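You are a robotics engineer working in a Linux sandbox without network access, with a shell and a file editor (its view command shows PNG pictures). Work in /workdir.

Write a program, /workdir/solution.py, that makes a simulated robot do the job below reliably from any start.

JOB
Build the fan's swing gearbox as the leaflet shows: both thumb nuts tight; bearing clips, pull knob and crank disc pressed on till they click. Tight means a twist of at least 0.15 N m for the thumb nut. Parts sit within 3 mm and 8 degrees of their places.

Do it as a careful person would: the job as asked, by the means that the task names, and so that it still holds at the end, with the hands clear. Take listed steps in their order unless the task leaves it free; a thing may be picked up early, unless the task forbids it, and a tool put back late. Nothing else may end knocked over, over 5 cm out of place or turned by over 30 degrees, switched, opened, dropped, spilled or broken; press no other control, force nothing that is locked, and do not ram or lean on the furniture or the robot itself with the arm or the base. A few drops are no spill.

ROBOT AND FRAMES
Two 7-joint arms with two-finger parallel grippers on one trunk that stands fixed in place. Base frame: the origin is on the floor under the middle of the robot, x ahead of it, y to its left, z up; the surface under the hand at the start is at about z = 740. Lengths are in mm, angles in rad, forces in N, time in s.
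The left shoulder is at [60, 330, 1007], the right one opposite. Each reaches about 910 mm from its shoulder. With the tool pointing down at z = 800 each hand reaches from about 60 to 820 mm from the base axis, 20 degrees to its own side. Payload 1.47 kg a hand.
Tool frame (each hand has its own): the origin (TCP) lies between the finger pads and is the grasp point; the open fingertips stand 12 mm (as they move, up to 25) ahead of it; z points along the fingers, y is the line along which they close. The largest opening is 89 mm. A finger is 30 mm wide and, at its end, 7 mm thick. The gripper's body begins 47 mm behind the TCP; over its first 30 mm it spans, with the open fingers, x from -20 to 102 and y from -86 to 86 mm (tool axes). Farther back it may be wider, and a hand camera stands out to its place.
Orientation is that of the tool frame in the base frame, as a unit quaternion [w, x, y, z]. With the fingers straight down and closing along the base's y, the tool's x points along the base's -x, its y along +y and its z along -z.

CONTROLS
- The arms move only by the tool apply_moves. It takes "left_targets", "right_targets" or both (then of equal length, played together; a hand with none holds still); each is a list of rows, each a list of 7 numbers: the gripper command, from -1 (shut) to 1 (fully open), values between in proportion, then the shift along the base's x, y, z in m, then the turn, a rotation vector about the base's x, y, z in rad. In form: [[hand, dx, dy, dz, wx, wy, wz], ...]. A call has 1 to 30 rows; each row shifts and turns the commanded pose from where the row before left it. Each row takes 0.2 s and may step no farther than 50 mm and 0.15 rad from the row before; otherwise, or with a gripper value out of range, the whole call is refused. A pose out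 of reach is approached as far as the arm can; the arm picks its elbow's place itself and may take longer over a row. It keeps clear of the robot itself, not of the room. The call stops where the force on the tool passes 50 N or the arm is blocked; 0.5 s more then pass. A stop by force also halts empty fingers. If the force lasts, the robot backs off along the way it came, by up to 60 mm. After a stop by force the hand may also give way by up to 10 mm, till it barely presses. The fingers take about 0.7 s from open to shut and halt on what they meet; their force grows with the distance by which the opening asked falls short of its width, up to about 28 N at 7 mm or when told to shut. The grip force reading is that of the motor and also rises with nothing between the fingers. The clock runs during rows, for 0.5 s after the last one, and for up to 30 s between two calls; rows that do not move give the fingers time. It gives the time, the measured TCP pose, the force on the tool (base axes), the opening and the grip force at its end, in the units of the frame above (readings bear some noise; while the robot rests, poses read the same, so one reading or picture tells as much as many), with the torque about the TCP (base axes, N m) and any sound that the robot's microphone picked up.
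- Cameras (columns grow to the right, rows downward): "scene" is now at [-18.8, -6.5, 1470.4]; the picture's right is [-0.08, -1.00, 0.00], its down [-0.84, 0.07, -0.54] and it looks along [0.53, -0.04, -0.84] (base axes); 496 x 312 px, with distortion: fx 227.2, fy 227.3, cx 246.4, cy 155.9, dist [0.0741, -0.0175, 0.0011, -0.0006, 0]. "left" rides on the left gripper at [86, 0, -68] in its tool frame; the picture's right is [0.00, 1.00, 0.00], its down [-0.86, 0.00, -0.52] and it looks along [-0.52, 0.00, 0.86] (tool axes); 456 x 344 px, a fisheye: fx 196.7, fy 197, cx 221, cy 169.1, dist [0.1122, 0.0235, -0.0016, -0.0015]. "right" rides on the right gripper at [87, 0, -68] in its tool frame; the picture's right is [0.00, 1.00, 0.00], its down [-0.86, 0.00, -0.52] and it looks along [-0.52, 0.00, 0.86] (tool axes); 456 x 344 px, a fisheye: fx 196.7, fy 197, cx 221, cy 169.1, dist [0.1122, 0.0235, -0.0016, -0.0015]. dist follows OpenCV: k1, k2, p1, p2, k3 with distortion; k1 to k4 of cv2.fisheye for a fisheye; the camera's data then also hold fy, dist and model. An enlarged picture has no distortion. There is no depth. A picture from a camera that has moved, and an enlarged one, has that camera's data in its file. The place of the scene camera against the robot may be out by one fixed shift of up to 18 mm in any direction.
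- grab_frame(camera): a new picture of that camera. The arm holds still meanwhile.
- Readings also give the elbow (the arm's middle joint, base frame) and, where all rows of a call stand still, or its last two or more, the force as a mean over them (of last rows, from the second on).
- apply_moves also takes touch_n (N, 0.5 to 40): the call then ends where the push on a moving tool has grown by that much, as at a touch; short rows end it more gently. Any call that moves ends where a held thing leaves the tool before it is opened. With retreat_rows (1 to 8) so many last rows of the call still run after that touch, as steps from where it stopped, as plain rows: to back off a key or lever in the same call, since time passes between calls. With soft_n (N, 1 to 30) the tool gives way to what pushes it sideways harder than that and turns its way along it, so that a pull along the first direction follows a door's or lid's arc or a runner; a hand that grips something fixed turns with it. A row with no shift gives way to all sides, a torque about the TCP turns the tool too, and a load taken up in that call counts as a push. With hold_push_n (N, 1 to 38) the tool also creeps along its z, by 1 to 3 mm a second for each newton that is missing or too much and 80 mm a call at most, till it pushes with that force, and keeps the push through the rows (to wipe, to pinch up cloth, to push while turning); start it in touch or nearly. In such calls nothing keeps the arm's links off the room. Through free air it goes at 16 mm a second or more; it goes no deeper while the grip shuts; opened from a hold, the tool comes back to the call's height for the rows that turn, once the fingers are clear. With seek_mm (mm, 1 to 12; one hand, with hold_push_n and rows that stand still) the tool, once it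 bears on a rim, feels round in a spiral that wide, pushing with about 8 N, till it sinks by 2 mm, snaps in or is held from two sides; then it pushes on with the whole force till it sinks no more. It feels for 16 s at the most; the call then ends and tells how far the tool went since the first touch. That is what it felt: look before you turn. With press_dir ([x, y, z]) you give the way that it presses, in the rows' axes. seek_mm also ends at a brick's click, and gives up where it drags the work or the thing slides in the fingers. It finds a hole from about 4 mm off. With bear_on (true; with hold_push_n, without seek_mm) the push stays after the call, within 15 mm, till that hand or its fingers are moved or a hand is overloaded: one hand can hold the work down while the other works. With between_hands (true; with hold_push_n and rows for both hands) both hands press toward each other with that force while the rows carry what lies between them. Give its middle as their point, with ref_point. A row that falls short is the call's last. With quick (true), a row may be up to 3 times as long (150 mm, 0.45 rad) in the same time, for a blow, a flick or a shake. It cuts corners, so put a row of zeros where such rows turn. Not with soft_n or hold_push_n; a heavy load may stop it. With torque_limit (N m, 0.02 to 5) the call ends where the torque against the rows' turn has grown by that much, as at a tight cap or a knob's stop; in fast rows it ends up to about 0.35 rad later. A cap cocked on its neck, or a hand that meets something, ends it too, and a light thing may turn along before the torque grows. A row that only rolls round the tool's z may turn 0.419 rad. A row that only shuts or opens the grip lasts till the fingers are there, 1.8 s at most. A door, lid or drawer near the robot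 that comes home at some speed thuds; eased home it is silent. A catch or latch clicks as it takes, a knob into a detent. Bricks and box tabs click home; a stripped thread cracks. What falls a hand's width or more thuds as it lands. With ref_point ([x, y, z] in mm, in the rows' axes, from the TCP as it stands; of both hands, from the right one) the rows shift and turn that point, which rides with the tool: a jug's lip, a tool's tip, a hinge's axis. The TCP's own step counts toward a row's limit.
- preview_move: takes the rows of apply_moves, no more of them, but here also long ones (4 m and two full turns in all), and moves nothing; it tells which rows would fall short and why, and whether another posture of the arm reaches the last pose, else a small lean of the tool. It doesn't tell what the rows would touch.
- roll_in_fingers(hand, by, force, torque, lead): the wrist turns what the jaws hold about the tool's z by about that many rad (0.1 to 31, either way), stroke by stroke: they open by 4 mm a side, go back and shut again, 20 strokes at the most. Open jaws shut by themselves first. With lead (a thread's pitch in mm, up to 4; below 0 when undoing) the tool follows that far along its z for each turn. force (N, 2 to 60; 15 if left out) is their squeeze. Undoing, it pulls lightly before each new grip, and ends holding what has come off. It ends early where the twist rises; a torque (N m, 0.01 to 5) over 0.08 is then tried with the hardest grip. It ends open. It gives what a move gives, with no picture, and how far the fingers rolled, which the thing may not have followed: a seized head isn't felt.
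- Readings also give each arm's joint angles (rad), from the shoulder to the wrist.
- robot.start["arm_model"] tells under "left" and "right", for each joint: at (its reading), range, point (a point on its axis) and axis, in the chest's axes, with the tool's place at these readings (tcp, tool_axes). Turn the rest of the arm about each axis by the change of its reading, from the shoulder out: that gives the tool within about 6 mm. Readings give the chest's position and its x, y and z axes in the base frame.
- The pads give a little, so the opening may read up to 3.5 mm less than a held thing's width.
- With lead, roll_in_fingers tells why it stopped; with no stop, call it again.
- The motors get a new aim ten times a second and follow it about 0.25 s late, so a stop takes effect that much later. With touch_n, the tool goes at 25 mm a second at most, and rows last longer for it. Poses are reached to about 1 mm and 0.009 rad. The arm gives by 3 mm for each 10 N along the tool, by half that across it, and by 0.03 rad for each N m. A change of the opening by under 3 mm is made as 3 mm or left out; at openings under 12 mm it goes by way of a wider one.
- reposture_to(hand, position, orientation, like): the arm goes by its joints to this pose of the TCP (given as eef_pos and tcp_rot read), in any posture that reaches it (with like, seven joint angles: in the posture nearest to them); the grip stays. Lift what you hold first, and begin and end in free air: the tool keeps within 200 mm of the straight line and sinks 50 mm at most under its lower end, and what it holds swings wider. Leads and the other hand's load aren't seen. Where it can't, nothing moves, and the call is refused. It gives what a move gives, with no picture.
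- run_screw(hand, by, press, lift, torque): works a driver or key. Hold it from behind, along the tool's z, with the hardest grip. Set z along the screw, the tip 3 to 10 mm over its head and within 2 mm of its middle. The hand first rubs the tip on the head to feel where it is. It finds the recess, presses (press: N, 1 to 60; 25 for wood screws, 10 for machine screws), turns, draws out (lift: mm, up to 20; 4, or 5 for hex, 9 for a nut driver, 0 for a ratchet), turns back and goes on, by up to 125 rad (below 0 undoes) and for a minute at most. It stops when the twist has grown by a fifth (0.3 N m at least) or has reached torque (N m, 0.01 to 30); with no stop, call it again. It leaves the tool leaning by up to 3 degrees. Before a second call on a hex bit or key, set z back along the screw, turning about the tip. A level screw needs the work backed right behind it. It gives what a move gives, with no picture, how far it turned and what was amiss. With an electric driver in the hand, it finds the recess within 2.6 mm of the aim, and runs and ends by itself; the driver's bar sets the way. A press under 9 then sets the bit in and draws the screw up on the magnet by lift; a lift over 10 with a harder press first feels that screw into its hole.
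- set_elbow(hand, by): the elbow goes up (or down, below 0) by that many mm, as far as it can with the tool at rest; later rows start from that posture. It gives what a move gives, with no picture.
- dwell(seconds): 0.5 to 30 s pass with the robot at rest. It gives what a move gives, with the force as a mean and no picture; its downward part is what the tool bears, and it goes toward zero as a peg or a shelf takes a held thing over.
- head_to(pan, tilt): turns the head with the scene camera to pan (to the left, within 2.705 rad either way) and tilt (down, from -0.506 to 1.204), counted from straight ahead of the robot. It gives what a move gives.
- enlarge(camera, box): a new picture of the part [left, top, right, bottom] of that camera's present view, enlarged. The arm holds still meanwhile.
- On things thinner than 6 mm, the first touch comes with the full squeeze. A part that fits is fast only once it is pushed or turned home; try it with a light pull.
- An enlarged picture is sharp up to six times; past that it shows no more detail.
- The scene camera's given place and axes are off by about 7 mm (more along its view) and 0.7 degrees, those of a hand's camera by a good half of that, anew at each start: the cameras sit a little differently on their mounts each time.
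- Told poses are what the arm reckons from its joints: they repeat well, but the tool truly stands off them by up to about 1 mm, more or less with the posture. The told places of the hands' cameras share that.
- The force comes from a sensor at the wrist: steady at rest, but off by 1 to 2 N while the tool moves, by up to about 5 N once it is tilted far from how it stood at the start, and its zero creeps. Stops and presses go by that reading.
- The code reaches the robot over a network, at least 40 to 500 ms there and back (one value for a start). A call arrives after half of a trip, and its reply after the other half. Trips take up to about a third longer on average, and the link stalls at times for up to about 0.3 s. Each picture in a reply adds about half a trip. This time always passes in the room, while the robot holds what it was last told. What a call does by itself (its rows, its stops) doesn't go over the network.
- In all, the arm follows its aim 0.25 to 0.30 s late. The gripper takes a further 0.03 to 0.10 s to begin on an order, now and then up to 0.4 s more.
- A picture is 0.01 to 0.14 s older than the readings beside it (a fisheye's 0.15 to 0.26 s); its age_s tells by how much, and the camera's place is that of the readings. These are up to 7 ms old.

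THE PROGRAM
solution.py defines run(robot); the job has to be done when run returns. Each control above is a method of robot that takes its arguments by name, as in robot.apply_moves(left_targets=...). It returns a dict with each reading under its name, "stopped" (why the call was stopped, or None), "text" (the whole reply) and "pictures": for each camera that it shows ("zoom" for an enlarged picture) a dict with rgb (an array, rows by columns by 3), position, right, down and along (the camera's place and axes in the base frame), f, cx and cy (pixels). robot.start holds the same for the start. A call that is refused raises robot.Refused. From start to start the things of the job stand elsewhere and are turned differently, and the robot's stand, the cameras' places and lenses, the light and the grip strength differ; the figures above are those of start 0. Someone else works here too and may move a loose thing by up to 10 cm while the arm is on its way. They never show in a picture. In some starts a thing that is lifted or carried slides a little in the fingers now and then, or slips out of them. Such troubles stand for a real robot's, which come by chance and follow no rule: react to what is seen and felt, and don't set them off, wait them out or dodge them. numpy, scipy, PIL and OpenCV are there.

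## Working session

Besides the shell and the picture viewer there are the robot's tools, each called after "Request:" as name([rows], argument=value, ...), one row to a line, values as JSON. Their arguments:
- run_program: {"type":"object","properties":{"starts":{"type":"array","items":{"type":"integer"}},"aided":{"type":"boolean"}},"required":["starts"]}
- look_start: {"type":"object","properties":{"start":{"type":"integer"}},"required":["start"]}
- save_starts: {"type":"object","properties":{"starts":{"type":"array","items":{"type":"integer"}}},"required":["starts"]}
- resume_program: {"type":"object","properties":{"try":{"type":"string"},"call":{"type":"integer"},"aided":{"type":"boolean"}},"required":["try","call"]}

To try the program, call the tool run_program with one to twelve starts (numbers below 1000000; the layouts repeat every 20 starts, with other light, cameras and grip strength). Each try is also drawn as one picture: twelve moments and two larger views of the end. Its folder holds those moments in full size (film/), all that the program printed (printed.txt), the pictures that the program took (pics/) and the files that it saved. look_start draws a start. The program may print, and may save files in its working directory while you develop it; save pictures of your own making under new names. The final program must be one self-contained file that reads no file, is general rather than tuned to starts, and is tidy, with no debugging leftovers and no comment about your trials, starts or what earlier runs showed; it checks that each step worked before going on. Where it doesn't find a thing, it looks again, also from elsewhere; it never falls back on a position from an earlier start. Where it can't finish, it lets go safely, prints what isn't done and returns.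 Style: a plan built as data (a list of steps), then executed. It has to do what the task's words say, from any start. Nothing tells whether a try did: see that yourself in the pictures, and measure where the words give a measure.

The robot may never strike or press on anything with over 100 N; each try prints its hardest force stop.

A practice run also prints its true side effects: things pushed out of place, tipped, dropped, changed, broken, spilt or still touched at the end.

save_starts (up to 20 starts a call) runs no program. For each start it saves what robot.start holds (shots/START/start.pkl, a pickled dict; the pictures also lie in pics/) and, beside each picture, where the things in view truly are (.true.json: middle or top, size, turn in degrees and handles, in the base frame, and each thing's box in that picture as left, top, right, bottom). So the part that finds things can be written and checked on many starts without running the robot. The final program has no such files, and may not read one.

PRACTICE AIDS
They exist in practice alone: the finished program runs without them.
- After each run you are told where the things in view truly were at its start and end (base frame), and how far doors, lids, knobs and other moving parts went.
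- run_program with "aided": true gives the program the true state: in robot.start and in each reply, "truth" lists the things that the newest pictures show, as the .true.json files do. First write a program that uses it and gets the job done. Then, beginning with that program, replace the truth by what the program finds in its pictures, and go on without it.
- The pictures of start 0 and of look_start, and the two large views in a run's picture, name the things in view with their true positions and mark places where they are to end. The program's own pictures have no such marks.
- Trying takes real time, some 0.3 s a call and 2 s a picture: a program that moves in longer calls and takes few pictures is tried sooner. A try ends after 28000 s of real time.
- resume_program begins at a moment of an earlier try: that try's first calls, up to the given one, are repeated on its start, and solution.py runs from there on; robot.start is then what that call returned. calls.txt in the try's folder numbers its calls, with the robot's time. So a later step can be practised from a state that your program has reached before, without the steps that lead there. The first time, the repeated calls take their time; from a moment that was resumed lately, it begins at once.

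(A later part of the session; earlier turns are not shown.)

```bash
cd /workdir; cat src/a_base.py src/b_kin.py src/c_shape.py
```

```text
"""Builds the fan's swing gearbox as its leaflet shows.

The job is the list PLAN at the end of this file. For each step the part is found with the
hand cameras, stood upright if need be, gripped, measured in the fingers, put in its seat by
touch, and checked. Lengths are in mm, forces in N, angles in rad; poses are 4 x 4 matrices.
"""
import copy
import itertools
from dataclasses import dataclass
from functools import cached_property, lru_cache

import cv2
import numpy as np
from scipy.optimize import least_squares
from scipy.spatial.transform import Rotation

DEG = np.pi / 180
X, Y, Z = np.eye(3)


class Setback(Exception):
    """One attempt at a step went wrong; the step may be tried again."""


class CannotFinish(Exception):
    """The job cannot go on."""


# ---------------------------------------------------------------- geometry

def turn(vector):
    """The pose that only turns, by a rotation vector."""
    pose = np.eye(4)
    pose[:3, :3] = cv2.Rodrigues(np.asarray(vector, float))[0]
    return pose


def shift(vector):
    """The pose that only shifts."""
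    pose = np.eye(4)
    pose[:3, 3] = vector
    return pose


def inverse(pose):
    back = np.eye(4)
    back[:3, :3] = pose[:3, :3].T
    back[:3, 3] = -pose[:3, 3] @ pose[:3, :3]
    return back


def carry(pose, points):
    """Points of a pose's own frame, in the frame that the pose is given in."""
    return np.asarray(points, float) @ pose[:3, :3].T + pose[:3, 3]


def rotvec(pose):
    return Rotation.from_matrix(pose[:3, :3]).as_rotvec()


def norm(vectors):
    return np.sqrt(np.square(vectors).sum(-1))


def unit(vectors):
    return vectors / (norm(vectors)[..., None] + 1e-12)


def wrap(angle):
    return (angle + np.pi) % (2 * np.pi) - np.pi


def heading(vector):
    return np.arctan2(vector[1], vector[0])


def angle_between(a, b):
    return np.arctan2(norm(np.cross(a, b)), np.dot(a, b))


def swing(a, b):
    """The smallest turn that brings direction a to direction b."""
    axis = np.cross(a, b)
    if norm(axis) < 1e-6:
        axis = np.cross(a, np.eye(3)[np.argmin(np.abs(a))])
    return turn(unit(axis) * angle_between(a, b))


def with_point_at(pose, point, place):
    """The pose shifted so that a point of its own frame comes to a place."""
    return shift(np.asarray(place, float) - carry(pose, point)) @ pose


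def attitude(yaw, tilt=0.0):
    """The tool pointing down. At yaw 0 its camera is on the robot's side; tilt raises the camera."""
    return turn(Z * yaw) @ turn(Y * (np.pi + tilt))


def yaw_of(tool):
    return heading(np.cross(tool[:3, 1], Z))


def tilt_of(tool):
    return np.arctan2(tool[..., 2, 0], -tool[..., 2, 2])


def upright(tool, z):
    """The tool pointing straight down, moved to a height."""
    return shift([*tool[:2, 3], z]) @ attitude(yaw_of(tool))


def grid(half, step):
    """Offsets that fill a box of the given half sizes."""
    return np.stack(np.meshgrid(*[np.arange(-(h // step), h // step + 1) * step for h in half]), -1).reshape(-1, 3)


SPINS = np.array([turn(Z * 15 * DEG * k) for k in range(24)])


# ---------------------------------------------------------------- the arms' reach
# Written for the right arm; the left one is its mirror image.

SHOULDER = np.array([60.0, -330.0, 1007.0])
UPPER_ARM = np.array([52.5, 0.0, 293.0])
FOREARM = np.array([-77.5, 0.0, 342.5])
WRIST_TO_TOOL = np.array([-76.0, 0.0, 247.0])
MIRROR = {"right": np.eye(4), "left": np.diag([1.0, -1.0, 1.0, 1.0])}


def about(axis, angles):
    """One rotation matrix for each angle, about axis 1 (y) or 2 (z)."""
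    a, b = (axis + 1) % 3, (axis + 2) % 3
    out = np.zeros((len(angles), 3, 3))
    out[:, axis, axis] = 1
    out[:, a, a] = out[:, b, b] = np.cos(angles)
    out[:, b, a] = np.sin(angles)
    out[:, a, b] = -np.sin(angles)
    return out


def posture(side, pose):
    """The strain of the easiest posture for a tool pose (inf out of reach), and its last joint's angle."""
    pose = MIRROR[side] @ pose @ MIRROR[side]
    q7 = np.tile(np.linspace(-2.9, 2.9, 150), 2)
    flipped = np.arange(300) >= 150
    hand = pose[:3, :3] @ about(2, np.pi - q7)
    reach = pose[:3, 3] - hand @ WRIST_TO_TOOL - SHOULDER
    a, b = norm(UPPER_ARM), norm(FOREARM)
    bend = (norm(reach) ** 2 - a * a - b * b) / (2 * a * b)
    q4 = np.arccos(np.clip(bend, -1, 1)) + angle_between(UPPER_ARM, FOREARM)
    back4 = -(about(1, -q4) @ UPPER_ARM + FOREARM)
    back6 = -np.einsum("nij,ni->nj", hand, reach)
    sine = -back6[:, 1] / back4[:, 0]
    q5 = np.arcsin(np.clip(sine, -1, 1))
    q5 = wrap(np.where(flipped, np.pi - q5, q5))
    q6 = wrap(np.arctan2(np.cos(q5) * back4[:, 0], back4[:, 2]) - np.arctan2(back6[:, 0], back6[:, 2]))
    elbow = hand @ about(1, -q6) @ about(2, -q5) @ about(1, -q4) @ UPPER_ARM
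    outward = unit(np.cross(reach, Z))
    swivel = np.arctan2((elbow * outward).sum(1), (elbow * np.cross(outward, unit(reach))).sum(1))
    slack = np.c_[q4 - 0.55, 3.159 - q4, q6 + 1.658, 3.054 - np.abs(q7)]
    strain = 2 * swivel ** 2 + 0.15 * q5 ** 2 + 8 * np.square(np.maximum(0.45 - slack, 0)).sum(1)
    valid = ((np.abs(bend) < 1) & (np.abs(sine) < 1) & (slack.min(1) > 0.08)
             & (np.abs(swivel) < 0.8) & (np.abs(q5) < 2.4) & (reach[:, 2] + SHOULDER[2] > pose[2, 3] + 100))
    if tilt_of(pose) > 35 * DEG:
        before = posture("right", upright(pose, pose[2, 3] + 100))[1]
        valid &= (abs(before) > 0.5) & (q7 * before > 0)
    strain = np.where(valid, strain, np.inf)
    return strain.min(), q7[strain.argmin()]


def wrist_place(side, pose, q7):
    return carry(pose @ MIRROR[side] @ turn(Z * (np.pi - q7)), -WRIST_TO_TOOL)


# ---------------------------------------------------------------- solid shapes

def strokes(start, end, spacing, soft=False):
    """A straight edge cut into pieces: rows of a piece's middle, its extent, and whether it looks soft."""
    count = 1 + int(norm(end - start) / spacing)
    middles = start + (np.arange(count)[:, None] + 0.5) / count * (end - start)
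    return np.c_[middles, 0 * middles + (end - start) / count, np.full(count, soft)]


def arc_strokes(centre, radius, spacing, soft=False, first=0.0, span=2 * np.pi):
    """The same for a level arc."""
    count = 1 + int(span * max(radius / spacing, 2.5))
    angles = first + (np.arange(count) + 0.5) * span / count
    out = np.c_[np.cos(angles), np.sin(angles), 0 * angles] * radius
    return np.c_[centre + out, np.cross(Z, out) * span / count, np.full(count, soft)]


class Lathe:
    """A solid of revolution about its z axis; outer and bore are lists of (z, radius), toothed one of radii."""

    def __init__(self, outer, bore=(), toothed=(), pose=np.eye(4), spacing=1.2):
        self.bore = np.array(bore, float).reshape(-1, 2)
        self.walls = [(z0, r0, z1, r1) for (z0, r0), (z1, r1) in zip(outer, outer[1:]) if z1 > z0]
        self.toothed = toothed
        self.pose = pose
        self.spacing = spacing
        self.rims = np.vstack([arc_strokes(Z * z, r - 0.5, 2 * spacing, True) if r in toothed
                               else arc_strokes(Z * z, r, spacing) for z, r in [*outer, *bore * (3 if toothed else 1)]])
        self.hulls = [np.r_[arc_strokes(Z * z0, r0, 3), arc_strokes(Z * z1, r1, 3)][:, :3]
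                      for z0, r0, z1, r1 in self.walls]

    def distance(self, points):
        """Roughly the signed distance of points from the surface."""
        radius, z = np.hypot(points[..., 0], points[..., 1]), points[..., 2]
        nearest = np.inf
        for z0, r0, z1, r1 in self.walls:
            wall = np.interp(z, (z0, z1), (r0, r1)) if r0 != r1 else r0 - 0.5 * (r0 in self.toothed)
            nearest = np.minimum(nearest, corner_distance(radius - wall, np.maximum(z0 - z, z - z1)))
        if len(self.bore):
            nearest = np.maximum(nearest, np.interp(z, *self.bore.T, left=-9, right=-9) - radius)
        return nearest

    def edges(self, eye):
        """The rims, and the outline as seen from the eye, as strokes."""
        found = [self.rims]
        for z0, r0, z1, r1 in self.walls:
            cosine = (r0 + (r1 - r0) * (eye[2] - z0) / (z1 - z0)) / (norm(eye[:2]) + 1e-9)
            for sign in (-1, 1) if abs(cosine) < 1 and z1 - z0 > 1.5 else ():
                angle = heading(eye) + sign * np.arccos(cosine)
                out = np.array([np.cos(angle), np.sin(angle), 0])
                found.append(strokes(out * r0 + Z * z0, out * r1 + Z * z1, self.spacing, r0 in self.toothed))
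        return np.vstack(found)


class Slab:
    """A box between the given x, y and z limits; its edges along z may be rounded, and it may be a mere wall."""

    QUADRANTS = np.array([[1, 1, 0], [-1, 1, 0], [-1, -1, 0], [1, -1, 0]])

    def __init__(self, xs, ys, zs, corner=0.0, wall=None, pose=np.eye(4), spacing=2.5):
        limits = np.array([xs, ys, zs], float)
        self.middle = limits.mean(1)
        self.half = np.ptp(limits, axis=1) / 2
        self.corner = corner
        self.wall = wall
        self.pose = pose
        self.spacing = spacing
        self.centres = self.middle + self.QUADRANTS * (self.half - corner)
        self.rise = Z * self.half[2]
        rims = []
        for rise, radius in itertools.product((-self.rise, self.rise), (corner, corner - wall) if wall else (corner,)):
            for k, out in enumerate(np.array([X, Y, -X, -Y]) * radius):
                rims.append(strokes(self.centres[k - 1] + rise + out, self.centres[k] + rise + out, spacing))
                if radius:
                    rims.append(arc_strokes(self.centres[k] + rise, radius, spacing, False, k * np.pi / 2, np.pi / 2))
        self.rims = np.vstack(rims)
        self.hulls = [np.r_[self.rims[:, :3], self.centres - self.rise, self.centres + self.rise]]

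    def distance(self, points):
        q = np.abs(points - self.middle) - self.half
        side = corner_distance(q[..., 0] + self.corner, q[..., 1] + self.corner) - self.corner
        return corner_distance(np.maximum(side, -side - self.wall) if self.wall else side, q[..., 2])

    def edges(self, eye):
        found = [self.rims]
        for centre, quadrant in zip(self.centres, self.QUADRANTS):
            across = unit(np.array([centre[1] - eye[1], eye[0] - centre[0], 0]))
            if not self.corner or np.prod((across * quadrant)[:2]) >= 0:
                middle = centre + self.corner * np.abs(across) * quadrant
                found.append(strokes(middle - self.rise, middle + self.rise, self.spacing))
        return np.vstack(found)


def corner_distance(a, b):
    """The signed distance from a solid bounded by two square faces, from those to the faces."""
    return np.hypot(np.maximum(a, 0), np.maximum(b, 0)) + np.minimum(np.maximum(a, b), 0)


class Shape:
    """A union of solids."""

    RAY_STEPS = np.r_[np.arange(0.4, 4, 0.6), np.arange(4, 50, 1.7)]

    def __init__(self, *solids):
        self.solids = solids
        self.hulls = [carry(s.pose, hull) for s in solids for hull in s.hulls]
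        self.points = np.vstack(self.hulls)
        self.middle = (self.points.min(0) + self.points.max(0)) / 2
        self.reach = norm(self.points - self.middle).max()
        self.bounds = []
        for solid in solids:
            points = carry(solid.pose, np.vstack(solid.hulls))
            self.bounds.append(((points.min(0) + points.max(0)) / 2, np.ptp(points, axis=0) / 2))

    def distance(self, points, limit):
        """The signed distance of points from the shape, counted no further than the limit."""
        nearest = np.full(points.shape[:-1], float(limit))
        for solid, (middle, half) in zip(self.solids, self.bounds):
            near = (np.abs(points - middle) < half + limit).all(-1)
            if near.any():
                nearest[near] = np.minimum(nearest[near], solid.distance(carry(inverse(solid.pose), points[near])))
        return nearest

    def edges(self, eye):
        found = [(solid.pose, solid.edges(carry(inverse(solid.pose), eye))) for solid in self.solids]
        return np.vstack([np.hstack([carry(pose, rows[:, :3]), rows[:, 3:6] @ pose[:3, :3].T, rows[:, 6:]])
                          for pose, rows in found])

    def hides(self, points, eye):
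        """Which of the points the shape hides from the eye."""
        rays = unit(eye - points)
        entry = np.maximum(((self.middle - points) * rays).sum(1) - min(self.reach, 25), 0)
        entry[norm(points - self.middle) < self.reach + 1] = 0
        probes = points[:, None] + rays[:, None] * (entry[:, None] + self.RAY_STEPS)[..., None]
        return (self.distance(probes, 0) < -0.06).any(1)
```

```bash
cd /workdir; cat src/d_parts.py
```

```text
# ---------------------------------------------------------------- the parts, the bench and the gripper

TABLE_Z = 740.0
BOARD_Z = 748.0
BOARD_HALF = np.array([175.0, 390.0])
FULL_OPENING = 88.8

# Places along the case, from its middle; the worm's end is the negative one.
WORM_X, CLUTCH_X, IDLER_X, CRANK_X, STUD_X = -46.43, -25.44, -1.68, 25.35, 70.95
BEARING_Y = 19.0


@dataclass(eq=False)
class Grip:
    """Where a part is pinched: across its y axis after a spin about z, on a patch of its side."""
    width: float
    zs: tuple
    half_x: float = 0.0
    spin: float = 0.0


@dataclass(eq=False)
class Kind:
    """A kind of part. Its z axis points up once it is fitted; ups are the axes that can point up at rest."""
    name: str
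    colour: str
    shape: Shape
    grips: list = ()
    ups: tuple = (Z,)
    round_about: np.ndarray = None
    same_reversed: bool = True
    same_inverted: bool = False
    number: int = 1

    @property
    def grain(self):
        """The finest detail that counts while the part is searched for."""
        toothed = any(solid.rims[:, 6].any() for solid in self.shape.solids)
        return max(1.1 if toothed else 0.55, self.shape.reach / 40)

    @cached_property
    def symmetries(self):
        return [turn(Z * np.pi * a) @ turn(X * np.pi * b)
                for a in range(1 + self.same_reversed) for b in range(1 + self.same_inverted)]

    def lean(self, pose):
        """How far the part is from standing as it will when fitted."""
        return np.arccos(np.clip(abs(pose[2, 2]) if self.same_inverted else pose[2, 2], -1, 1))

    def misfit(self, poses, other):
        """The angle between poses of the part and another one, as far as its symmetry lets it matter."""
        turns = [np.swapaxes(poses[..., :3, :3], -1, -2) @ (other @ same)[:3, :3] for same in self.symmetries]
        if self.round_about is None:
            cosines = (np.trace(turns, axis1=-2, axis2=-1) - 1) / 2
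        else:
            cosines = turns @ self.round_about @ self.round_about
        return np.arccos(np.clip(cosines.max(0), -1, 1))


def bore(height):
    return [(0, 3.85), (0.6, 3.2), (height - 0.6, 3.2), (height, 3.85)]


def stepped(*steps):
    """The outline of stacked cylinders, each given as (top, radius)."""
    feet = [0] + [top for top, _ in steps]
    return [point for foot, (top, radius) in zip(feet, steps) for point in ((foot, radius), (top, radius))]


def gear(*steps):
    return Shape(Lathe(stepped(*steps), [(0, 3.2), (steps[-1][0], 3.2)], [r for _, r in steps if r > 7]))


def axle(length):
    return Shape(Lathe([(0, 2), (1, 3), (length - 1, 3), (length, 2)]))


def mirrored(outline):
    return [(-z, radius) for z, radius in outline[::-1]] + outline


CASE = Kind("gear case", "grey", Shape(
    Slab((-80, 80), (-29.55, 29.55), (0, 6.1), 6),
    Slab((-61, 61), (-29.55, 29.55), (6.1, 14), 6, wall=3.15),
    *[Lathe([(6.1, 6.45), (36.7, 6.45), (36.7, 2.96), (52, 2.96), (53, 1.8)], pose=shift(X * x))
      for x in (-STUD_X, STUD_X)],
    *[Lathe([(6.1, 6.3), (9.67, 6.3)], [(6.1, 3.2), (9, 3.2), (9.67, 3.9)], pose=shift(X * x))
      for x in (CLUTCH_X, IDLER_X, CRANK_X)],
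    *[Slab((a * 3.48, a * 5.85), (b * 15.6, b * 22.4), (6.1, 18.75), pose=shift(X * WORM_X))
      for a in (-1, 1) for b in (-1, 1)]), same_reversed=False)
WORM = Kind("steel worm", "grey", Shape(Lathe(
    mirrored([(11.5, 5), (11.5, 4.1), (14, 4.1), (14, 3), (22.9, 3), (23.5, 2.4)]), toothed=[5], pose=turn(X * 90 * DEG))),
    [Grip(47, (-2, 2), 2)], round_about=Y)
CLIP = Kind("bearing clip", "brass", Shape(
    Slab((-4.5, 4.5), (-9.3, 9.3), (4.5, 11.8), spacing=1.2),
    *[Slab((-4.5, 4.5), (a * 6.4, a * 9.3), (0, 4.5), spacing=1.2) for a in (-1, 1)]),
    [Grip(18.6, (2, 11.8), 4.5), Grip(9, (4.5, 11.8), 6, 90 * DEG)], (Z, X, -Z, Y), number=2)
STEEL_AXLE = Kind("long steel axle", "grey", axle(54), [Grip(6, (36, 53))], (Z, X), Z, same_inverted=True, number=2)
BRASS_AXLE = Kind("short brass axle", "brass", axle(34), [Grip(6, (20, 33))], (Z, X), Z, same_inverted=True)
WHEEL = Kind("white worm wheel", "white", gear((8, 15.6), (17, 7.2)), [Grip(31.2, (0, 8))], (Z, X, -Z), Z)
DOUBLE_GEAR = Kind("yellow double gear", "yellow", gear((8.8, 6.5), (15.8, 16.6), (23.8, 7.2)),
                   [Grip(33.2, (8.8, 15.8))], (Z, X, -Z), Z)
SPACER = Kind("gear spacer", "black", Shape(Lathe(stepped((16.8, 6.5)), bore(16.8))),
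              [Grip(13, (6, 16.8))], (Z, X), Z, same_inverted=True)
RED_GEAR = Kind("large red gear", "red", gear((8, 19.5)), [Grip(39.2, (0, 8))], (Z, X), Z, same_inverted=True)
SLEEVE = Kind("clutch sleeve", "green", Shape(Lathe(stepped((9, 8)), bore(9))),
              [Grip(16, (0, 9))], (Z, X), Z, same_inverted=True)
COVER = Kind("gear cover", "white", Shape(
    Slab((-80, 80), (-29.5, 29.5), (22.7, 26.7), 6),
    Slab((-61, 61), (-29.5, 29.5), (0, 24), 6, wall=3),
    *[Lathe([(26.69, r), (26.7, r)], pose=shift(X * x))
      for x, r in ((-STUD_X, 3.35), (CLUTCH_X, 3.6), (CRANK_X, 3.6), (STUD_X, 3.35))]),
    [Grip(59, (10, 26.7), 10)], (Z, -Z))
NUT = Kind("thumb nut", "brass", Shape(Lathe(stepped((3.8, 6.5), (12.8, 10.65)), bore(12.8))),
           [Grip(22, (3.8, 12.8))], (Z, X, -Z), Z, number=2)
KNOB = Kind("pull knob", "white", Shape(Lathe(
    [(0, 6.5), (15.3, 6.5), (15.3, 8.5), (17.4, 10.5), (26.4, 10.5), (28.9, 8)], [(0, 3.85), (0.6, 3.2), (15, 3.2)])),
    [Grip(21, (17.4, 26.4))], (Z, X, -Z), Z)
CRANK = Kind("crank disc", "black", Shape(
    Lathe(stepped((9.8, 16)), bore(9.8)), Lathe([(9.8, 2.5), (17, 2.5), (17.8, 1.7)], pose=shift(X * 11))),
    [Grip(32, (0, 9.8), spin=15 * DEG * k) for k in range(24)], (Z, X, Y, -X, -Y, -Z), same_reversed=False)
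KINDS = [COVER, RED_GEAR, DOUBLE_GEAR, WHEEL, CRANK, KNOB, NUT, SLEEVE, CLIP, SPACER, WORM, STEEL_AXLE, BRASS_AXLE]

RACK_HOLES = [(110, y, 25) for y in (171, 215, 259)]
BOARD = Kind("work board", "blue", Shape(Slab((-175, 175), (-390, 390), (-8, 0), spacing=15)))
FIXTURES = Kind("board's rack, rests and pegs", "wood", Shape(
    Slab((99, 121), (155, 275), (0, 10), 3),
    *[Slab((x - 3, x + 3), (143, 157), (0, 17)) for x in (-109, -71)],
    *[Lathe(stepped((11, 2.9)), pose=shift([x, y, 0])) for x, y in ((15, 225), (15, 295), (-10, -285))],
    Lathe(stepped((5, 9), (12, 2.8)), pose=shift([-100, -145, 0]))))
LEAFLET = Kind("leaflet", "white", Shape(Slab((0, 2), (-210, 210), (0, 282), pose=turn(Y * 20 * DEG), spacing=10)),
               same_reversed=False)


def tip_reach(opening):
    """How far the fingertips stand ahead of the TCP; the fingers swing on an arc."""
    return np.sqrt(55 ** 2 - (opening / 2 - 8.93) ** 2) - 30.04


@lru_cache(maxsize=200)
def finger_shape(opening):
    gap, tip = opening / 2, tip_reach(opening)
    layers = [(16.6, -0.4, -0.3, 7.2, 4.9), (8, 8.3, 7.2, 13.5, 0)]
    return Shape(*[Slab((-half, half), (tip - 50, tip - back), (side * (gap + inner), side * (gap + outer)),
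                        corner, pose=turn(X * 90 * DEG))
                   for half, back, inner, outer, corner in layers for side in (-1, 1)])


@lru_cache(maxsize=200)
def hand_balls(opening):
    """The hand and wrist as rows of x, y, z and radius in the tool frame; the fingers are points."""
    gap, tip = opening / 2, tip_reach(opening)
    rim = [(x, 0) for x in (1.8, 5.4, 8.4, 10.9)] + [(13.4, 0.65), (15.15, 2.45)]
    rim += [(15.8, back) for back in (4.9, 9, 13, 18, 23, 28, 33, 39)]
    quarter = [(x, gap + out, tip - back, 0) for x, back in rim for out in (0.5, 3.7, 6.93)]
    quarter += [(x, gap + out, tip - back, 0) for x in (2.7, 8)
                for out, back in ((10, 4.2), (13.1, 8.3), (13.1, 14), (13.1, 20), (13.1, 26), (13.1, 32))]
    quarter += [(8, gap + 10, tip - 45, 9), (8, gap + 22, tip - 56, 9), (8, gap + 33, -40, 10), (8, gap + 42, -48, 10),
                (2, 10, -64, 22), (2, 32, -64, 22), (2, 30, -88, 24)]
    balls = [(a * x, b * y, z, r) for x, y, z, r in quarter for a in (-1, 1) for b in (-1, 1)]
    balls += [(0, 0, z, 40) for z in range(-120, -290, -30)]
    balls += [(-38, 0, -98, 24), (0, -45, -162, 14), (90, 0, -82, 21), (65, 0, -102, 15), (48, 0, -115, 15)]
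    return np.array(balls, float)
```

```bash
cd /workdir; cat src/e_vision.py src/f_hand.py
```

```text
# ---------------------------------------------------------------- seeing

@dataclass(eq=False)
class Thing:
    """A part, or anything else that has a shape, where it was last seen."""
    kind: Kind
    pose: np.ndarray

    @property
    def middle(self):
        return carry(self.pose, self.kind.shape.middle)

    @property
    def points(self):
        return carry(self.pose, self.kind.shape.points)

    @property
    def lowest(self):
        return self.points[:, 2].min()

    def moved(self, by):
        return Thing(self.kind, by @ self.pose)

    def turned(self, by):
        """The thing turned about its middle."""
        return self.moved(with_point_at(by, self.middle, self.middle))

    def set_at(self, place):
        """The thing with its middle over a place, and its lowest point level with it."""
        return self.moved(shift(place - np.r_[self.middle[:2], self.lowest]))

    def distance(self, points, limit):
        return self.kind.shape.distance(carry(inverse(self.pose), points), limit)

    def hides(self, points, eye):
        back = inverse(self.pose)
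        return self.kind.shape.hides(carry(back, points), carry(back, eye))


BOARD_BLUE = np.array([0.79, 1.0, 1.23])
FAINT_EDGE = 0.03
TOOTH_BLUR = 1.1


def ramp(values, zero, one):
    return np.clip((values - zero) / (one - zero), 0, 1)


def likeness(rgb, colour):
    """How well each pixel fits a colour, from 0 to 1."""
    red, green, blue = np.moveaxis(np.log(rgb + 6), -1, 0)
    warmth, lime, light = red - blue, green - (red + blue) / 2, rgb[..., 1]
    neutral = ramp(warmth, -0.26, -0.12) * ramp(warmth, 0.44, 0.3) * ramp(np.abs(lime), 0.2, 0.1)
    yellow = ramp(lime, 0.11, 0.2) * ramp(warmth, 0.1, 0.4)
    return {
        "blue": lambda: ramp(warmth, -0.1, -0.22) * ramp(light, 20, 40),
        "green": lambda: ramp(lime - 0.4 * np.maximum(warmth, 0), 0.12, 0.3),
        "red": lambda: ramp(lime, -0.05, -0.18) * ramp(warmth, 0.1, 0.4),
        "yellow": lambda: yellow,
        "brass": lambda: np.maximum(yellow, 0.7 * ramp(light, 225, 250)),
        "white": lambda: neutral * ramp(light, 40, 110),
        "grey": lambda: neutral * ramp(light, 25, 55),
        "black": lambda: np.maximum(neutral * ramp(light, 150, 100), ramp(light, 45, 25)),
    }[colour]()


def sample(image, pixels):
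    """The image's values at a two-dimensional array of pixel positions; zero outside."""
    return cv2.remap(image, pixels.astype(np.float32), None, cv2.INTER_LINEAR)


def edge_tensor(rgb, blur):
    """For each pixel its squared relative contrast, as a vector at twice the gradient's angle and as a number."""
    smooth = cv2.GaussianBlur(rgb, (0, 0), blur)
    dx, dy = cv2.Sobel(smooth, -1, 1, 0), cv2.Sobel(smooth, -1, 0, 1)
    xx, xy, yy = [cv2.transform(product, np.ones((1, 3))) for product in (dx * dx, dx * dy, dy * dy)]
    light = cv2.GaussianBlur(smooth[..., 1], (0, 0), 3 * blur) + 50
    return np.dstack([xx - yy, 2 * xy, xx + yy]) * ((blur ** 2 + 1) / 64 / light[..., None] ** 2)


def doubled(normals):
    return np.c_[normals[:, 0] ** 2 - normals[:, 1] ** 2, 2 * normals[:, 0] * normals[:, 1]]


def camera_pose(picture):
    return shift(picture["position"]) @ turn(rotvec(np.column_stack([picture[k] for k in ("right", "down", "along")])))


class View:
    """A picture without distortion, the pose of the camera that took it, and the things that may block its sight."""

    def __init__(self, picture, correction=np.eye(4), gains=1.0, screens=()):
        self.rgb = (picture["rgb"] * gains).astype(np.float32)
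        self.focal = picture["f"]
        self.centre = np.array([picture["cx"], picture["cy"]])
        self.size = np.array(self.rgb.shape[1::-1])
        self.pose = camera_pose(picture) @ correction
        self.eye = self.pose[:3, 3]
        self.screens = list(screens)
        self.maps = {}

    def project(self, points):
        local = (points - self.eye) @ self.pose[:3, :3]
        return self.centre + self.focal * local[..., :2] / np.maximum(local[..., 2:], 1)

    def on_level(self, pixels, z):
        """Where the rays of pixels come to a height."""
        rays = (pixels - self.centre) / self.focal @ self.pose[:3, :2].T + self.pose[:3, 2]
        return self.eye + rays * (z - self.eye[2]) / np.minimum(rays[..., 2:], -1e-3)

    def scale(self, point):
        """Pixels for each mm at a point."""
        return self.focal / max((point - self.eye) @ self.pose[:3, 2], 30)

    def shows(self, points, margin=3):
        pixels = self.project(points)
        return ((pixels > margin) & (pixels < self.size - margin)).all(-1)

    def map(self, function, argument):
        """A function of the whole picture, worked out once."""
        if (function, argument) not in self.maps:
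            self.maps[function, argument] = function(self.rgb, argument)
        return self.maps[function, argument]

    def features(self, colour, zoom):
        """The picture shrunk by zoom, as edge directions and likeness to a colour."""
        smooth = cv2.GaussianBlur(np.dstack([self.rgb, self.map(likeness, colour)]), (0, 0), 0.45 / zoom)
        small = cv2.warpAffine(smooth, np.eye(2, 3) * zoom, (self.size * zoom).astype(int).tolist())
        tensor = edge_tensor(small[..., :3], 0.6)
        return np.dstack([tensor[..., :2] / (tensor[..., 2:] + (2 * FAINT_EDGE) ** 2), small[..., 3]])

    def silhouette(self, thing):
        body = np.zeros(self.size[::-1], np.uint8)
        for hull in thing.kind.shape.hulls:
            corners = np.clip(self.project(carry(thing.pose, hull)), -2000, 2000)
            cv2.fillConvexPoly(body, cv2.convexHull(np.round(corners).astype(np.int32)), 1)
        return body


class Outline:
    """Those edges of a thing that a view should show. On the silhouette the normals point outward."""

    def __init__(self, view, thing):
        self.view = view
        self.colour = thing.kind.colour
        self.scale = view.scale(thing.middle)
        rows = thing.kind.shape.edges(carry(inverse(thing.pose), view.eye))
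        points = carry(thing.pose, rows[:, :3])
        keep = np.flatnonzero(view.shows(points))
        for screen in [thing] + view.screens:
            keep = keep[~screen.hides(points[keep], view.eye)]
        self.points, self.soft = points[keep], rows[keep, 6] > 0
        self.pixels = view.project(self.points)
        along = view.project(self.points + 0.1 * rows[keep, 3:6] @ thing.pose[:3, :3].T) - self.pixels
        self.lengths = 10 * norm(along) / self.scale
        self.normals = unit(along[:, ::-1] * [-1, 1])
        self.outer = np.zeros(len(keep), bool)
        if len(keep):
            before, behind = self.across(view.silhouette(thing), np.array([-1.6, 1.6])).T
            self.normals[behind > before] *= -1
            self.outer = behind != before

    def across(self, image, steps):
        return sample(image, self.pixels[:, None] + self.normals[:, None] * steps[..., None])

    def edges(self, reach):
        """The edges met along each normal within a reach in mm: their offsets, their strengths from 0 to 1,
        and how far the part's colour ends at them."""
        stride = max(0.7, reach * self.scale / 25)
        steps = np.arange(-int(reach * self.scale / stride) - 3, int(reach * self.scale / stride) + 4) * stride
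        tensor = self.across(self.view.map(edge_tensor, 1), steps)
        if self.soft.any():
            blurred = self.view.map(edge_tensor, max(1, round(TOOTH_BLUR * self.scale)))
            tensor[self.soft] = self.across(blurred, steps)[self.soft]
        along_normal = (tensor[..., :2] * doubled(self.normals)[:, None]).sum(2)
        contrast = np.sqrt(np.maximum(along_normal - 0.3 * tensor[..., 2], 0))
        before, at, after = contrast[:, :-2], contrast[:, 1:-1], contrast[:, 2:]
        peak = (at > before) & (at >= after)
        offsets = steps[1:-1] + peak * stride / 2 * (after - before) / np.maximum(2 * at - before - after, 1e-9)
        apart = 1 + self.scale * (0.5 + 0.7 * self.soft[:, None])
        inside, outside = [self.across(self.view.map(likeness, self.colour), offsets + side * apart) for side in (-1, 1)]
        return offsets / self.scale, peak * at ** 2 / (at ** 2 + FAINT_EDGE ** 2), inside - outside

    def slack(self):
        """How far an edge may lie off its stroke, in mm."""
        return (0.2 + 0.7 / self.scale + 0.4 * self.soft)[:, None]


def evidence(thing, views):
    """The share of the thing's edges that the views show, that of its silhouette's colour, and the edges' length."""
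    sums = np.array([0, 5.0, 0, 5.0])
    for outline in (Outline(view, thing) for view in views):
        if len(outline.points):
            offsets, strengths, contrast = outline.edges(1.5)
            met = (strengths * np.exp(-0.5 * (offsets / outline.slack()) ** 2)).max(1)
            rim = outline.lengths * outline.outer
            sums += met @ outline.lengths, outline.lengths.sum(), contrast[:, offsets.shape[1] // 2] @ rim, rim.sum()
    return sums[0] / sums[1], sums[2] / sums[3], sums[1]


def refine(thing, views, spread, reach, axes=np.eye(4)):
    """The thing moved so that its outline lies on the edges found within reach (mm) of it.

    spread is how far it may be expected to shift along the three axes, and to turn about them.
    """
    frame = with_point_at(axes, 0 * X, thing.middle)
    local = inverse(frame) @ thing.pose
    moved = np.zeros(6)
    for span in sorted({reach, max(reach / 2, 1), 1}, reverse=True):
        rows = []
        for outline in (Outline(view, thing) for view in views):
            if len(outline.points):
                moves = outline.view.project(outline.points + 0.01 * frame[:3, :3].T[:, None]) - outline.pixels
                slopes = (moves * outline.normals).sum(2).T / (0.01 * outline.scale)
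                slopes = np.c_[slopes, np.cross(carry(inverse(frame), outline.points), slopes)] * spread
                offsets, strengths, contrast = outline.edges(span + 0.3)
                strengths[outline.outer] *= 0.4 + 2 * np.maximum(contrast[outline.outer], 0)
                rows.append((slopes, offsets, strengths, outline.slack(), outline.lengths[:, None]))
        step = np.zeros(6)
        for blur in span * np.geomspace(0.5, 0.1, 5):
            matrix, pull = np.eye(6), -moved
            for slopes, offsets, strengths, slack, lengths in rows:
                misses = offsets - (slopes @ step)[:, None]
                shares = strengths * np.exp(-0.5 * misses ** 2 / (blur ** 2 + 0.6 * slack ** 2))
                shares *= 0.5 * lengths / ((shares.sum(1, keepdims=True) + 0.2) * slack ** 2)
                matrix += slopes.T * shares.sum(1) @ slopes
                pull += slopes.T @ (shares * offsets).sum(1)
            step = np.linalg.solve(matrix, pull)
        moved += step
        frame = frame @ shift((step * spread)[:3]) @ turn((step * spread)[3:])
        thing = Thing(thing.kind, frame @ local)
    return thing


def stencil(outline, zoom):
    """Weights for the edge directions and the colour along an outline in its view shrunk by zoom, and their corner."""
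    pixels = outline.pixels * zoom
    corner = np.floor(pixels.min(0)) - 3
    weights = np.zeros((*(pixels.max(0) - corner + 4).astype(int)[::-1], 3), np.float32)

    def add(layers, side, values):
        np.add.at(weights[..., layers], tuple(np.round(pixels - corner + side * outline.normals).astype(int).T[::-1]), values)
    add(slice(2), 0, doubled(outline.normals) * outline.lengths[:, None])
    add(2, -1.6, outline.lengths * outline.outer)
    add(2, 1.6, -outline.lengths * outline.outer)
    return weights, corner


def search(kind, views, poses, offsets, grain):
    """Scores each pose at the best of the offsets. Gives (score, thing) pairs, the best first."""
    middle = Thing(kind, poses[0]).middle
    layers = []
    for view in views:
        zoom = min(1.0, 1 / (grain * view.scale(middle)))
        shifts = np.round((view.project(middle + offsets) - view.project(middle)) * zoom).astype(int)
        layers.append((view, zoom, view.features(kind.colour, zoom), shifts.min(0), shifts - shifts.min(0)))
    found = []
    for pose in poses:
        total, length = np.zeros(len(offsets)), 20
        for view, zoom, features, first, shifts in layers:
            outline = Outline(view, Thing(kind, pose))
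            if len(outline.points):
                weights, corner = stencil(outline, zoom)
                size = (weights.shape[1::-1] + shifts.max(0)).tolist()
                window = cv2.warpAffine(features, np.c_[np.eye(2), -corner - first], size, flags=cv2.INTER_NEAREST)
                total += cv2.matchTemplate(window, weights, cv2.TM_CCORR)[shifts[:, 1], shifts[:, 0]]
                length += outline.lengths.sum()
        found.append((total.max() / length ** 0.5, Thing(kind, shift(offsets[total.argmax()]) @ pose)))
    return sorted(found, key=lambda pair: -pair[0])


@lru_cache(maxsize=None)
def stances(kind, leaning):
    """The ways a part can be turned when it lies flat, or, if leaning, at all."""
    spacing = 26 * DEG if leaning else min(18 * DEG, 4.5 / kind.shape.reach ** 0.9)
    ups = list(kind.ups)
    if leaning:
        ups += list(unit(grid((3, 3, 3), 1) + 1e-3))
    kept = np.zeros((0, 4, 4))
    for up, yaw in itertools.product(ups, np.linspace(0, 2 * np.pi, 2 * int(np.pi / spacing), endpoint=False)):
        pose = turn(Z * yaw) @ swing(up, Z)
        if (kind.misfit(kept, pose) > 0.9 * spacing).all():
            kept = np.r_[kept, [pose]]
    return kept


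def merit(thing, views):
    """How well the views bear a thing out: the more edges the better, where it is there at all."""
    edges, colour, length = evidence(thing, views)
    return (edges + 0.5 * colour - 0.4) * length


def borne_out(thing, views):
    edges, colour, _ = evidence(thing, views)
    return edges > 0.25 and colour > 0.12 and edges + 0.5 * colour > 0.55


def lie_flat(thing, views):
    """The thing fitted again as lying flat, and on the board or table if it is near their level; None if it leans."""
    up = max((thing.pose[:3, :3] @ same[:3, :3] @ up for same in thing.kind.symmetries for up in thing.kind.ups),
             key=lambda axis: axis[2])
    if angle_between(up, Z) > 11 * DEG:
        return None
    thing = thing.turned(swing(up, Z))
    for level in (TABLE_Z, BOARD_Z):
        if abs(thing.lowest - level) < 3:
            return refine(thing.moved(shift(Z * (level - thing.lowest))), views, [2, 2, 0.02, 0, 0, 0.1], 2)
    return refine(thing, views, [2, 2, 2, 0, 0, 0.1], 2)


def squared_up(thing):
    """A round part turned about its own axis so that its x or z axis points up as far as it can."""
    axis = thing.kind.round_about
    if axis is None or abs(thing.pose[2, :3] @ axis) > 0.9999:
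        return thing
    up = thing.pose[2, :3]
    return Thing(thing.kind, thing.pose @ turn(Z * heading(up) if axis[2] else Y * np.arctan2(up[0], up[2])))


def locate(kind, views, place, radius, highest):
    """The best fit of a loose part near a place, with its merit; highest is how high its foot may be."""
    place = np.r_[place[:2], (TABLE_Z + highest) / 2]
    offsets = grid((radius, radius, highest - place[2] + 2), 1.2 * kind.grain)
    starts = []
    for leaning in (False, True) if kind.shape.reach < 40 else (False,):
        poses = [Thing(kind, stance).set_at(place).pose for stance in stances(kind, leaning)]
        ranked = [thing for _, thing in search(kind, views, poses, offsets, kind.grain)]
        starts += ranked[:4] + [thing for thing in ranked[4:] if thing.pose[2, 2] > 0.85][:2]
    found = []
    for start in starts:
        free = squared_up(refine(start, views, [3, 3, 3, 0.2, 0.2, 0.2], 3 * kind.grain))
        found.append((0.8 * merit(free, views), free))
        flat = lie_flat(free, views)
        if flat:
            found.append((merit(flat, views) * (1 if kind.lean(flat.pose) < 0.1 else 0.92), flat))
    return max(found, key=lambda pair: pair[0])


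def track(thing, views, radius, yaws=(0,), spread=(2, 2, 0.05, 0, 0, 0.1)):
    """A thing found again near where it was, turned by about one of the yaws."""
    for grain in (thing.kind.grain, 1.0) if thing.kind.grain > 1.5 else (thing.kind.grain,):
        poses = [thing.turned(turn(Z * yaw)).pose for yaw in yaws]
        ranked = search(thing.kind, views, poses, grid((radius, radius, 0), grain / 1.5), grain)
        thing, radius, yaws = ranked[0][1], 2 * grain, np.arange(-2, 3) * DEG
    return max((refine(thing, views, spread, 2.5 * grain) for _, thing in ranked[:2]), key=lambda fit: merit(fit, views))


# ---------------------------------------------------------------- cameras and hands

class Camera:
    """One of the robot's cameras, with what has been learned about its mounting and its colour cast."""

    def __init__(self, robot, name):
        self.robot = robot
        self.name = name
        self.lens = robot.start["pictures"][name]
        self.correction = np.eye(4)
        self.gains = np.ones(3)

    def look(self, pose, point, size, screens=()):
        """An enlarged view, size mm wide, of a point; pose is the camera's as the robot tells it."""
        lens = self.lens
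        matrix = np.array([[lens["f"], 0, lens["cx"]], [0, lens["fy"], lens["cy"]], [0, 0, 1]])
        rim = carry(inverse(pose @ self.correction), point) + size / 2 * np.array([-X, -Y, X, Y])
        project = cv2.fisheye.projectPoints if lens["model"] == "fisheye" else cv2.projectPoints
        pixels = project(rim[None], 0 * X, 0 * X, matrix, np.array(lens["dist"], float))[0].reshape(4, 2)
        limits = np.array(lens["rgb"].shape[1::-1])
        first = np.clip(pixels.min(0), 0, limits - 30)
        box = np.r_[first, np.clip(pixels.max(0), first + 30, limits)].tolist()
        picture = self.robot.enlarge(camera=self.name, box=box)["pictures"]["zoom"]
        return View(picture, self.correction, self.gains, screens)

    def balance(self, view):
        """Takes out the colour cast, by the board's blue in a view."""
        blue = view.rgb[(view.rgb[..., 2] > 1.15 * view.rgb[..., 0]) & (view.rgb[..., 1] > 50)]
        if len(blue) > 2000:
            self.gains = self.gains * BOARD_BLUE / np.median(blue / blue[:, 1:2], 0)


def line(start, end, stride, sweep=None):
    """Poses from start (left out) to end, in a straight line; sweep is the turn about the vertical."""
    if sweep is None:
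        sweep = wrap(yaw_of(end) - yaw_of(start))
    lean = rotvec(inverse(start) @ turn(-Z * sweep) @ end)
    way = end[:3, 3] - start[:3, 3]
    count = 1 + int(max(norm(way) / stride, (abs(sweep) + norm(lean)) / 0.145))
    return [with_point_at(turn(Z * sweep * s) @ start @ turn(lean * s), 0 * X, start[:3, 3] + way * s)
            for s in np.arange(1, count + 1) / count]


def gap_between(a, b):
    """How far apart two tool poses are, a turn counted as the way of a point 50 mm off."""
    return max(norm(a[:3, 3] - b[:3, 3]), 50 * norm(rotvec(inverse(a) @ b)))


class Hand:
    """Moves one hand and keeps its latest readings. load is what it holds, in the tool's frame."""

    def __init__(self, robot, side):
        self.robot = robot
        self.side = side
        self.shoulder = carry(MIRROR[side], SHOULDER)
        self.parking = MIRROR[side] @ shift([380, -560, 1020]) @ attitude(1.2) @ MIRROR[side]
        self.sounds = []
        self.note(robot.start)
        self.aim = self.pose
        self.grip = self.opening
        self.load = None
        self.camera = Camera(robot, side)
        self.mount = inverse(self.pose) @ camera_pose(self.camera.lens)

    def note(self, reply):
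        def reading(name):
            return np.array(reply[f"{self.side}_{name}"], float)
        self.pose = shift(reading("eef_pos")) @ turn(Rotation.from_quat(np.roll(reading("tcp_rot"), -1)).as_rotvec())
        self.opening = float(reading("opening"))
        self.force = reading("ft_force")
        self.torque = reading("ft_torque")
        self.joints = reading("joint angles")
        self.sounds += [row for row in reply["text"].splitlines() if row.startswith("heard")]
        return reply

    def look(self, point, size, screens=()):
        fingers = Thing(Kind("fingers", "black", finger_shape(round(self.opening, 1))), self.pose)
        return self.camera.look(self.pose @ self.mount, point, size, [fingers, *screens])

    def follow(self, path, **options):
        """Moves through the poses, one row each. Returns why it was stopped, or None."""
        for first in range(0, len(path), 30):
            poses = [self.aim] + path[first:first + 30]
            grip = np.clip(2 * self.grip / FULL_OPENING - 1, -1, 1)
            rows = [np.r_[grip, (b[:3, 3] - a[:3, 3]) / 1000, rotvec(b @ inverse(a))].tolist()
                    for a, b in zip(poses, poses[1:])]
            stopped = self.note(self.robot.apply_moves(**{f"{self.side}_targets": rows}, **options))["stopped"]
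            self.aim = self.pose if stopped else poses[-1]
            if self.load and self.opening < self.grip + 1.5:
                lost, self.load = self.load, None
                raise Setback(f"the {lost.kind.name} slipped from the fingers")
            if stopped:
                return stopped
        return None

    def open_to(self, opening):
        if abs(opening - self.grip) > 0.3:
            self.grip = opening
            self.follow([self.aim] * 2)

    def move(self, path):
        """Moves through free air, and makes sure that the tool ends where it should."""
        goal = path[-1]
        for attempt in range(4):
            stopped = self.follow(path + [goal])
            if stopped:
                raise Setback(f"the {self.side} hand was stopped: {stopped}")
            miss = gap_between(self.pose, goal)
            if miss < 0.9 + 0.5 * attempt:
                return
            if miss > 4:
                self.note(self.robot.set_elbow(hand=self.side, by=200))
            elif attempt == 0:
                self.follow([goal] * 2)
            self.aim = self.pose
            path = line(self.aim, goal, 20)
        raise Setback(f"the {self.side} hand does not get to its goal")

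    def feel_to(self, goal, touch=3.0, stride=4.0):
        """Moves slowly in a straight line till it touches something. True if it did."""
        return self.follow(line(self.aim, goal, stride), touch_n=touch) is not None

    def sweep_to(self, goal):
        """The turn about the vertical that leads to the goal without winding up the wrist."""
        swing_round = wrap(heading(goal[:3, 3] - self.shoulder) - heading(self.pose[:3, 3] - self.shoulder))
        likely = swing_round + MIRROR[self.side][1, 1] * (self.joints[6] - posture(self.side, goal)[1])
        return likely + wrap(yaw_of(goal) - yaw_of(self.aim) - likely)
```

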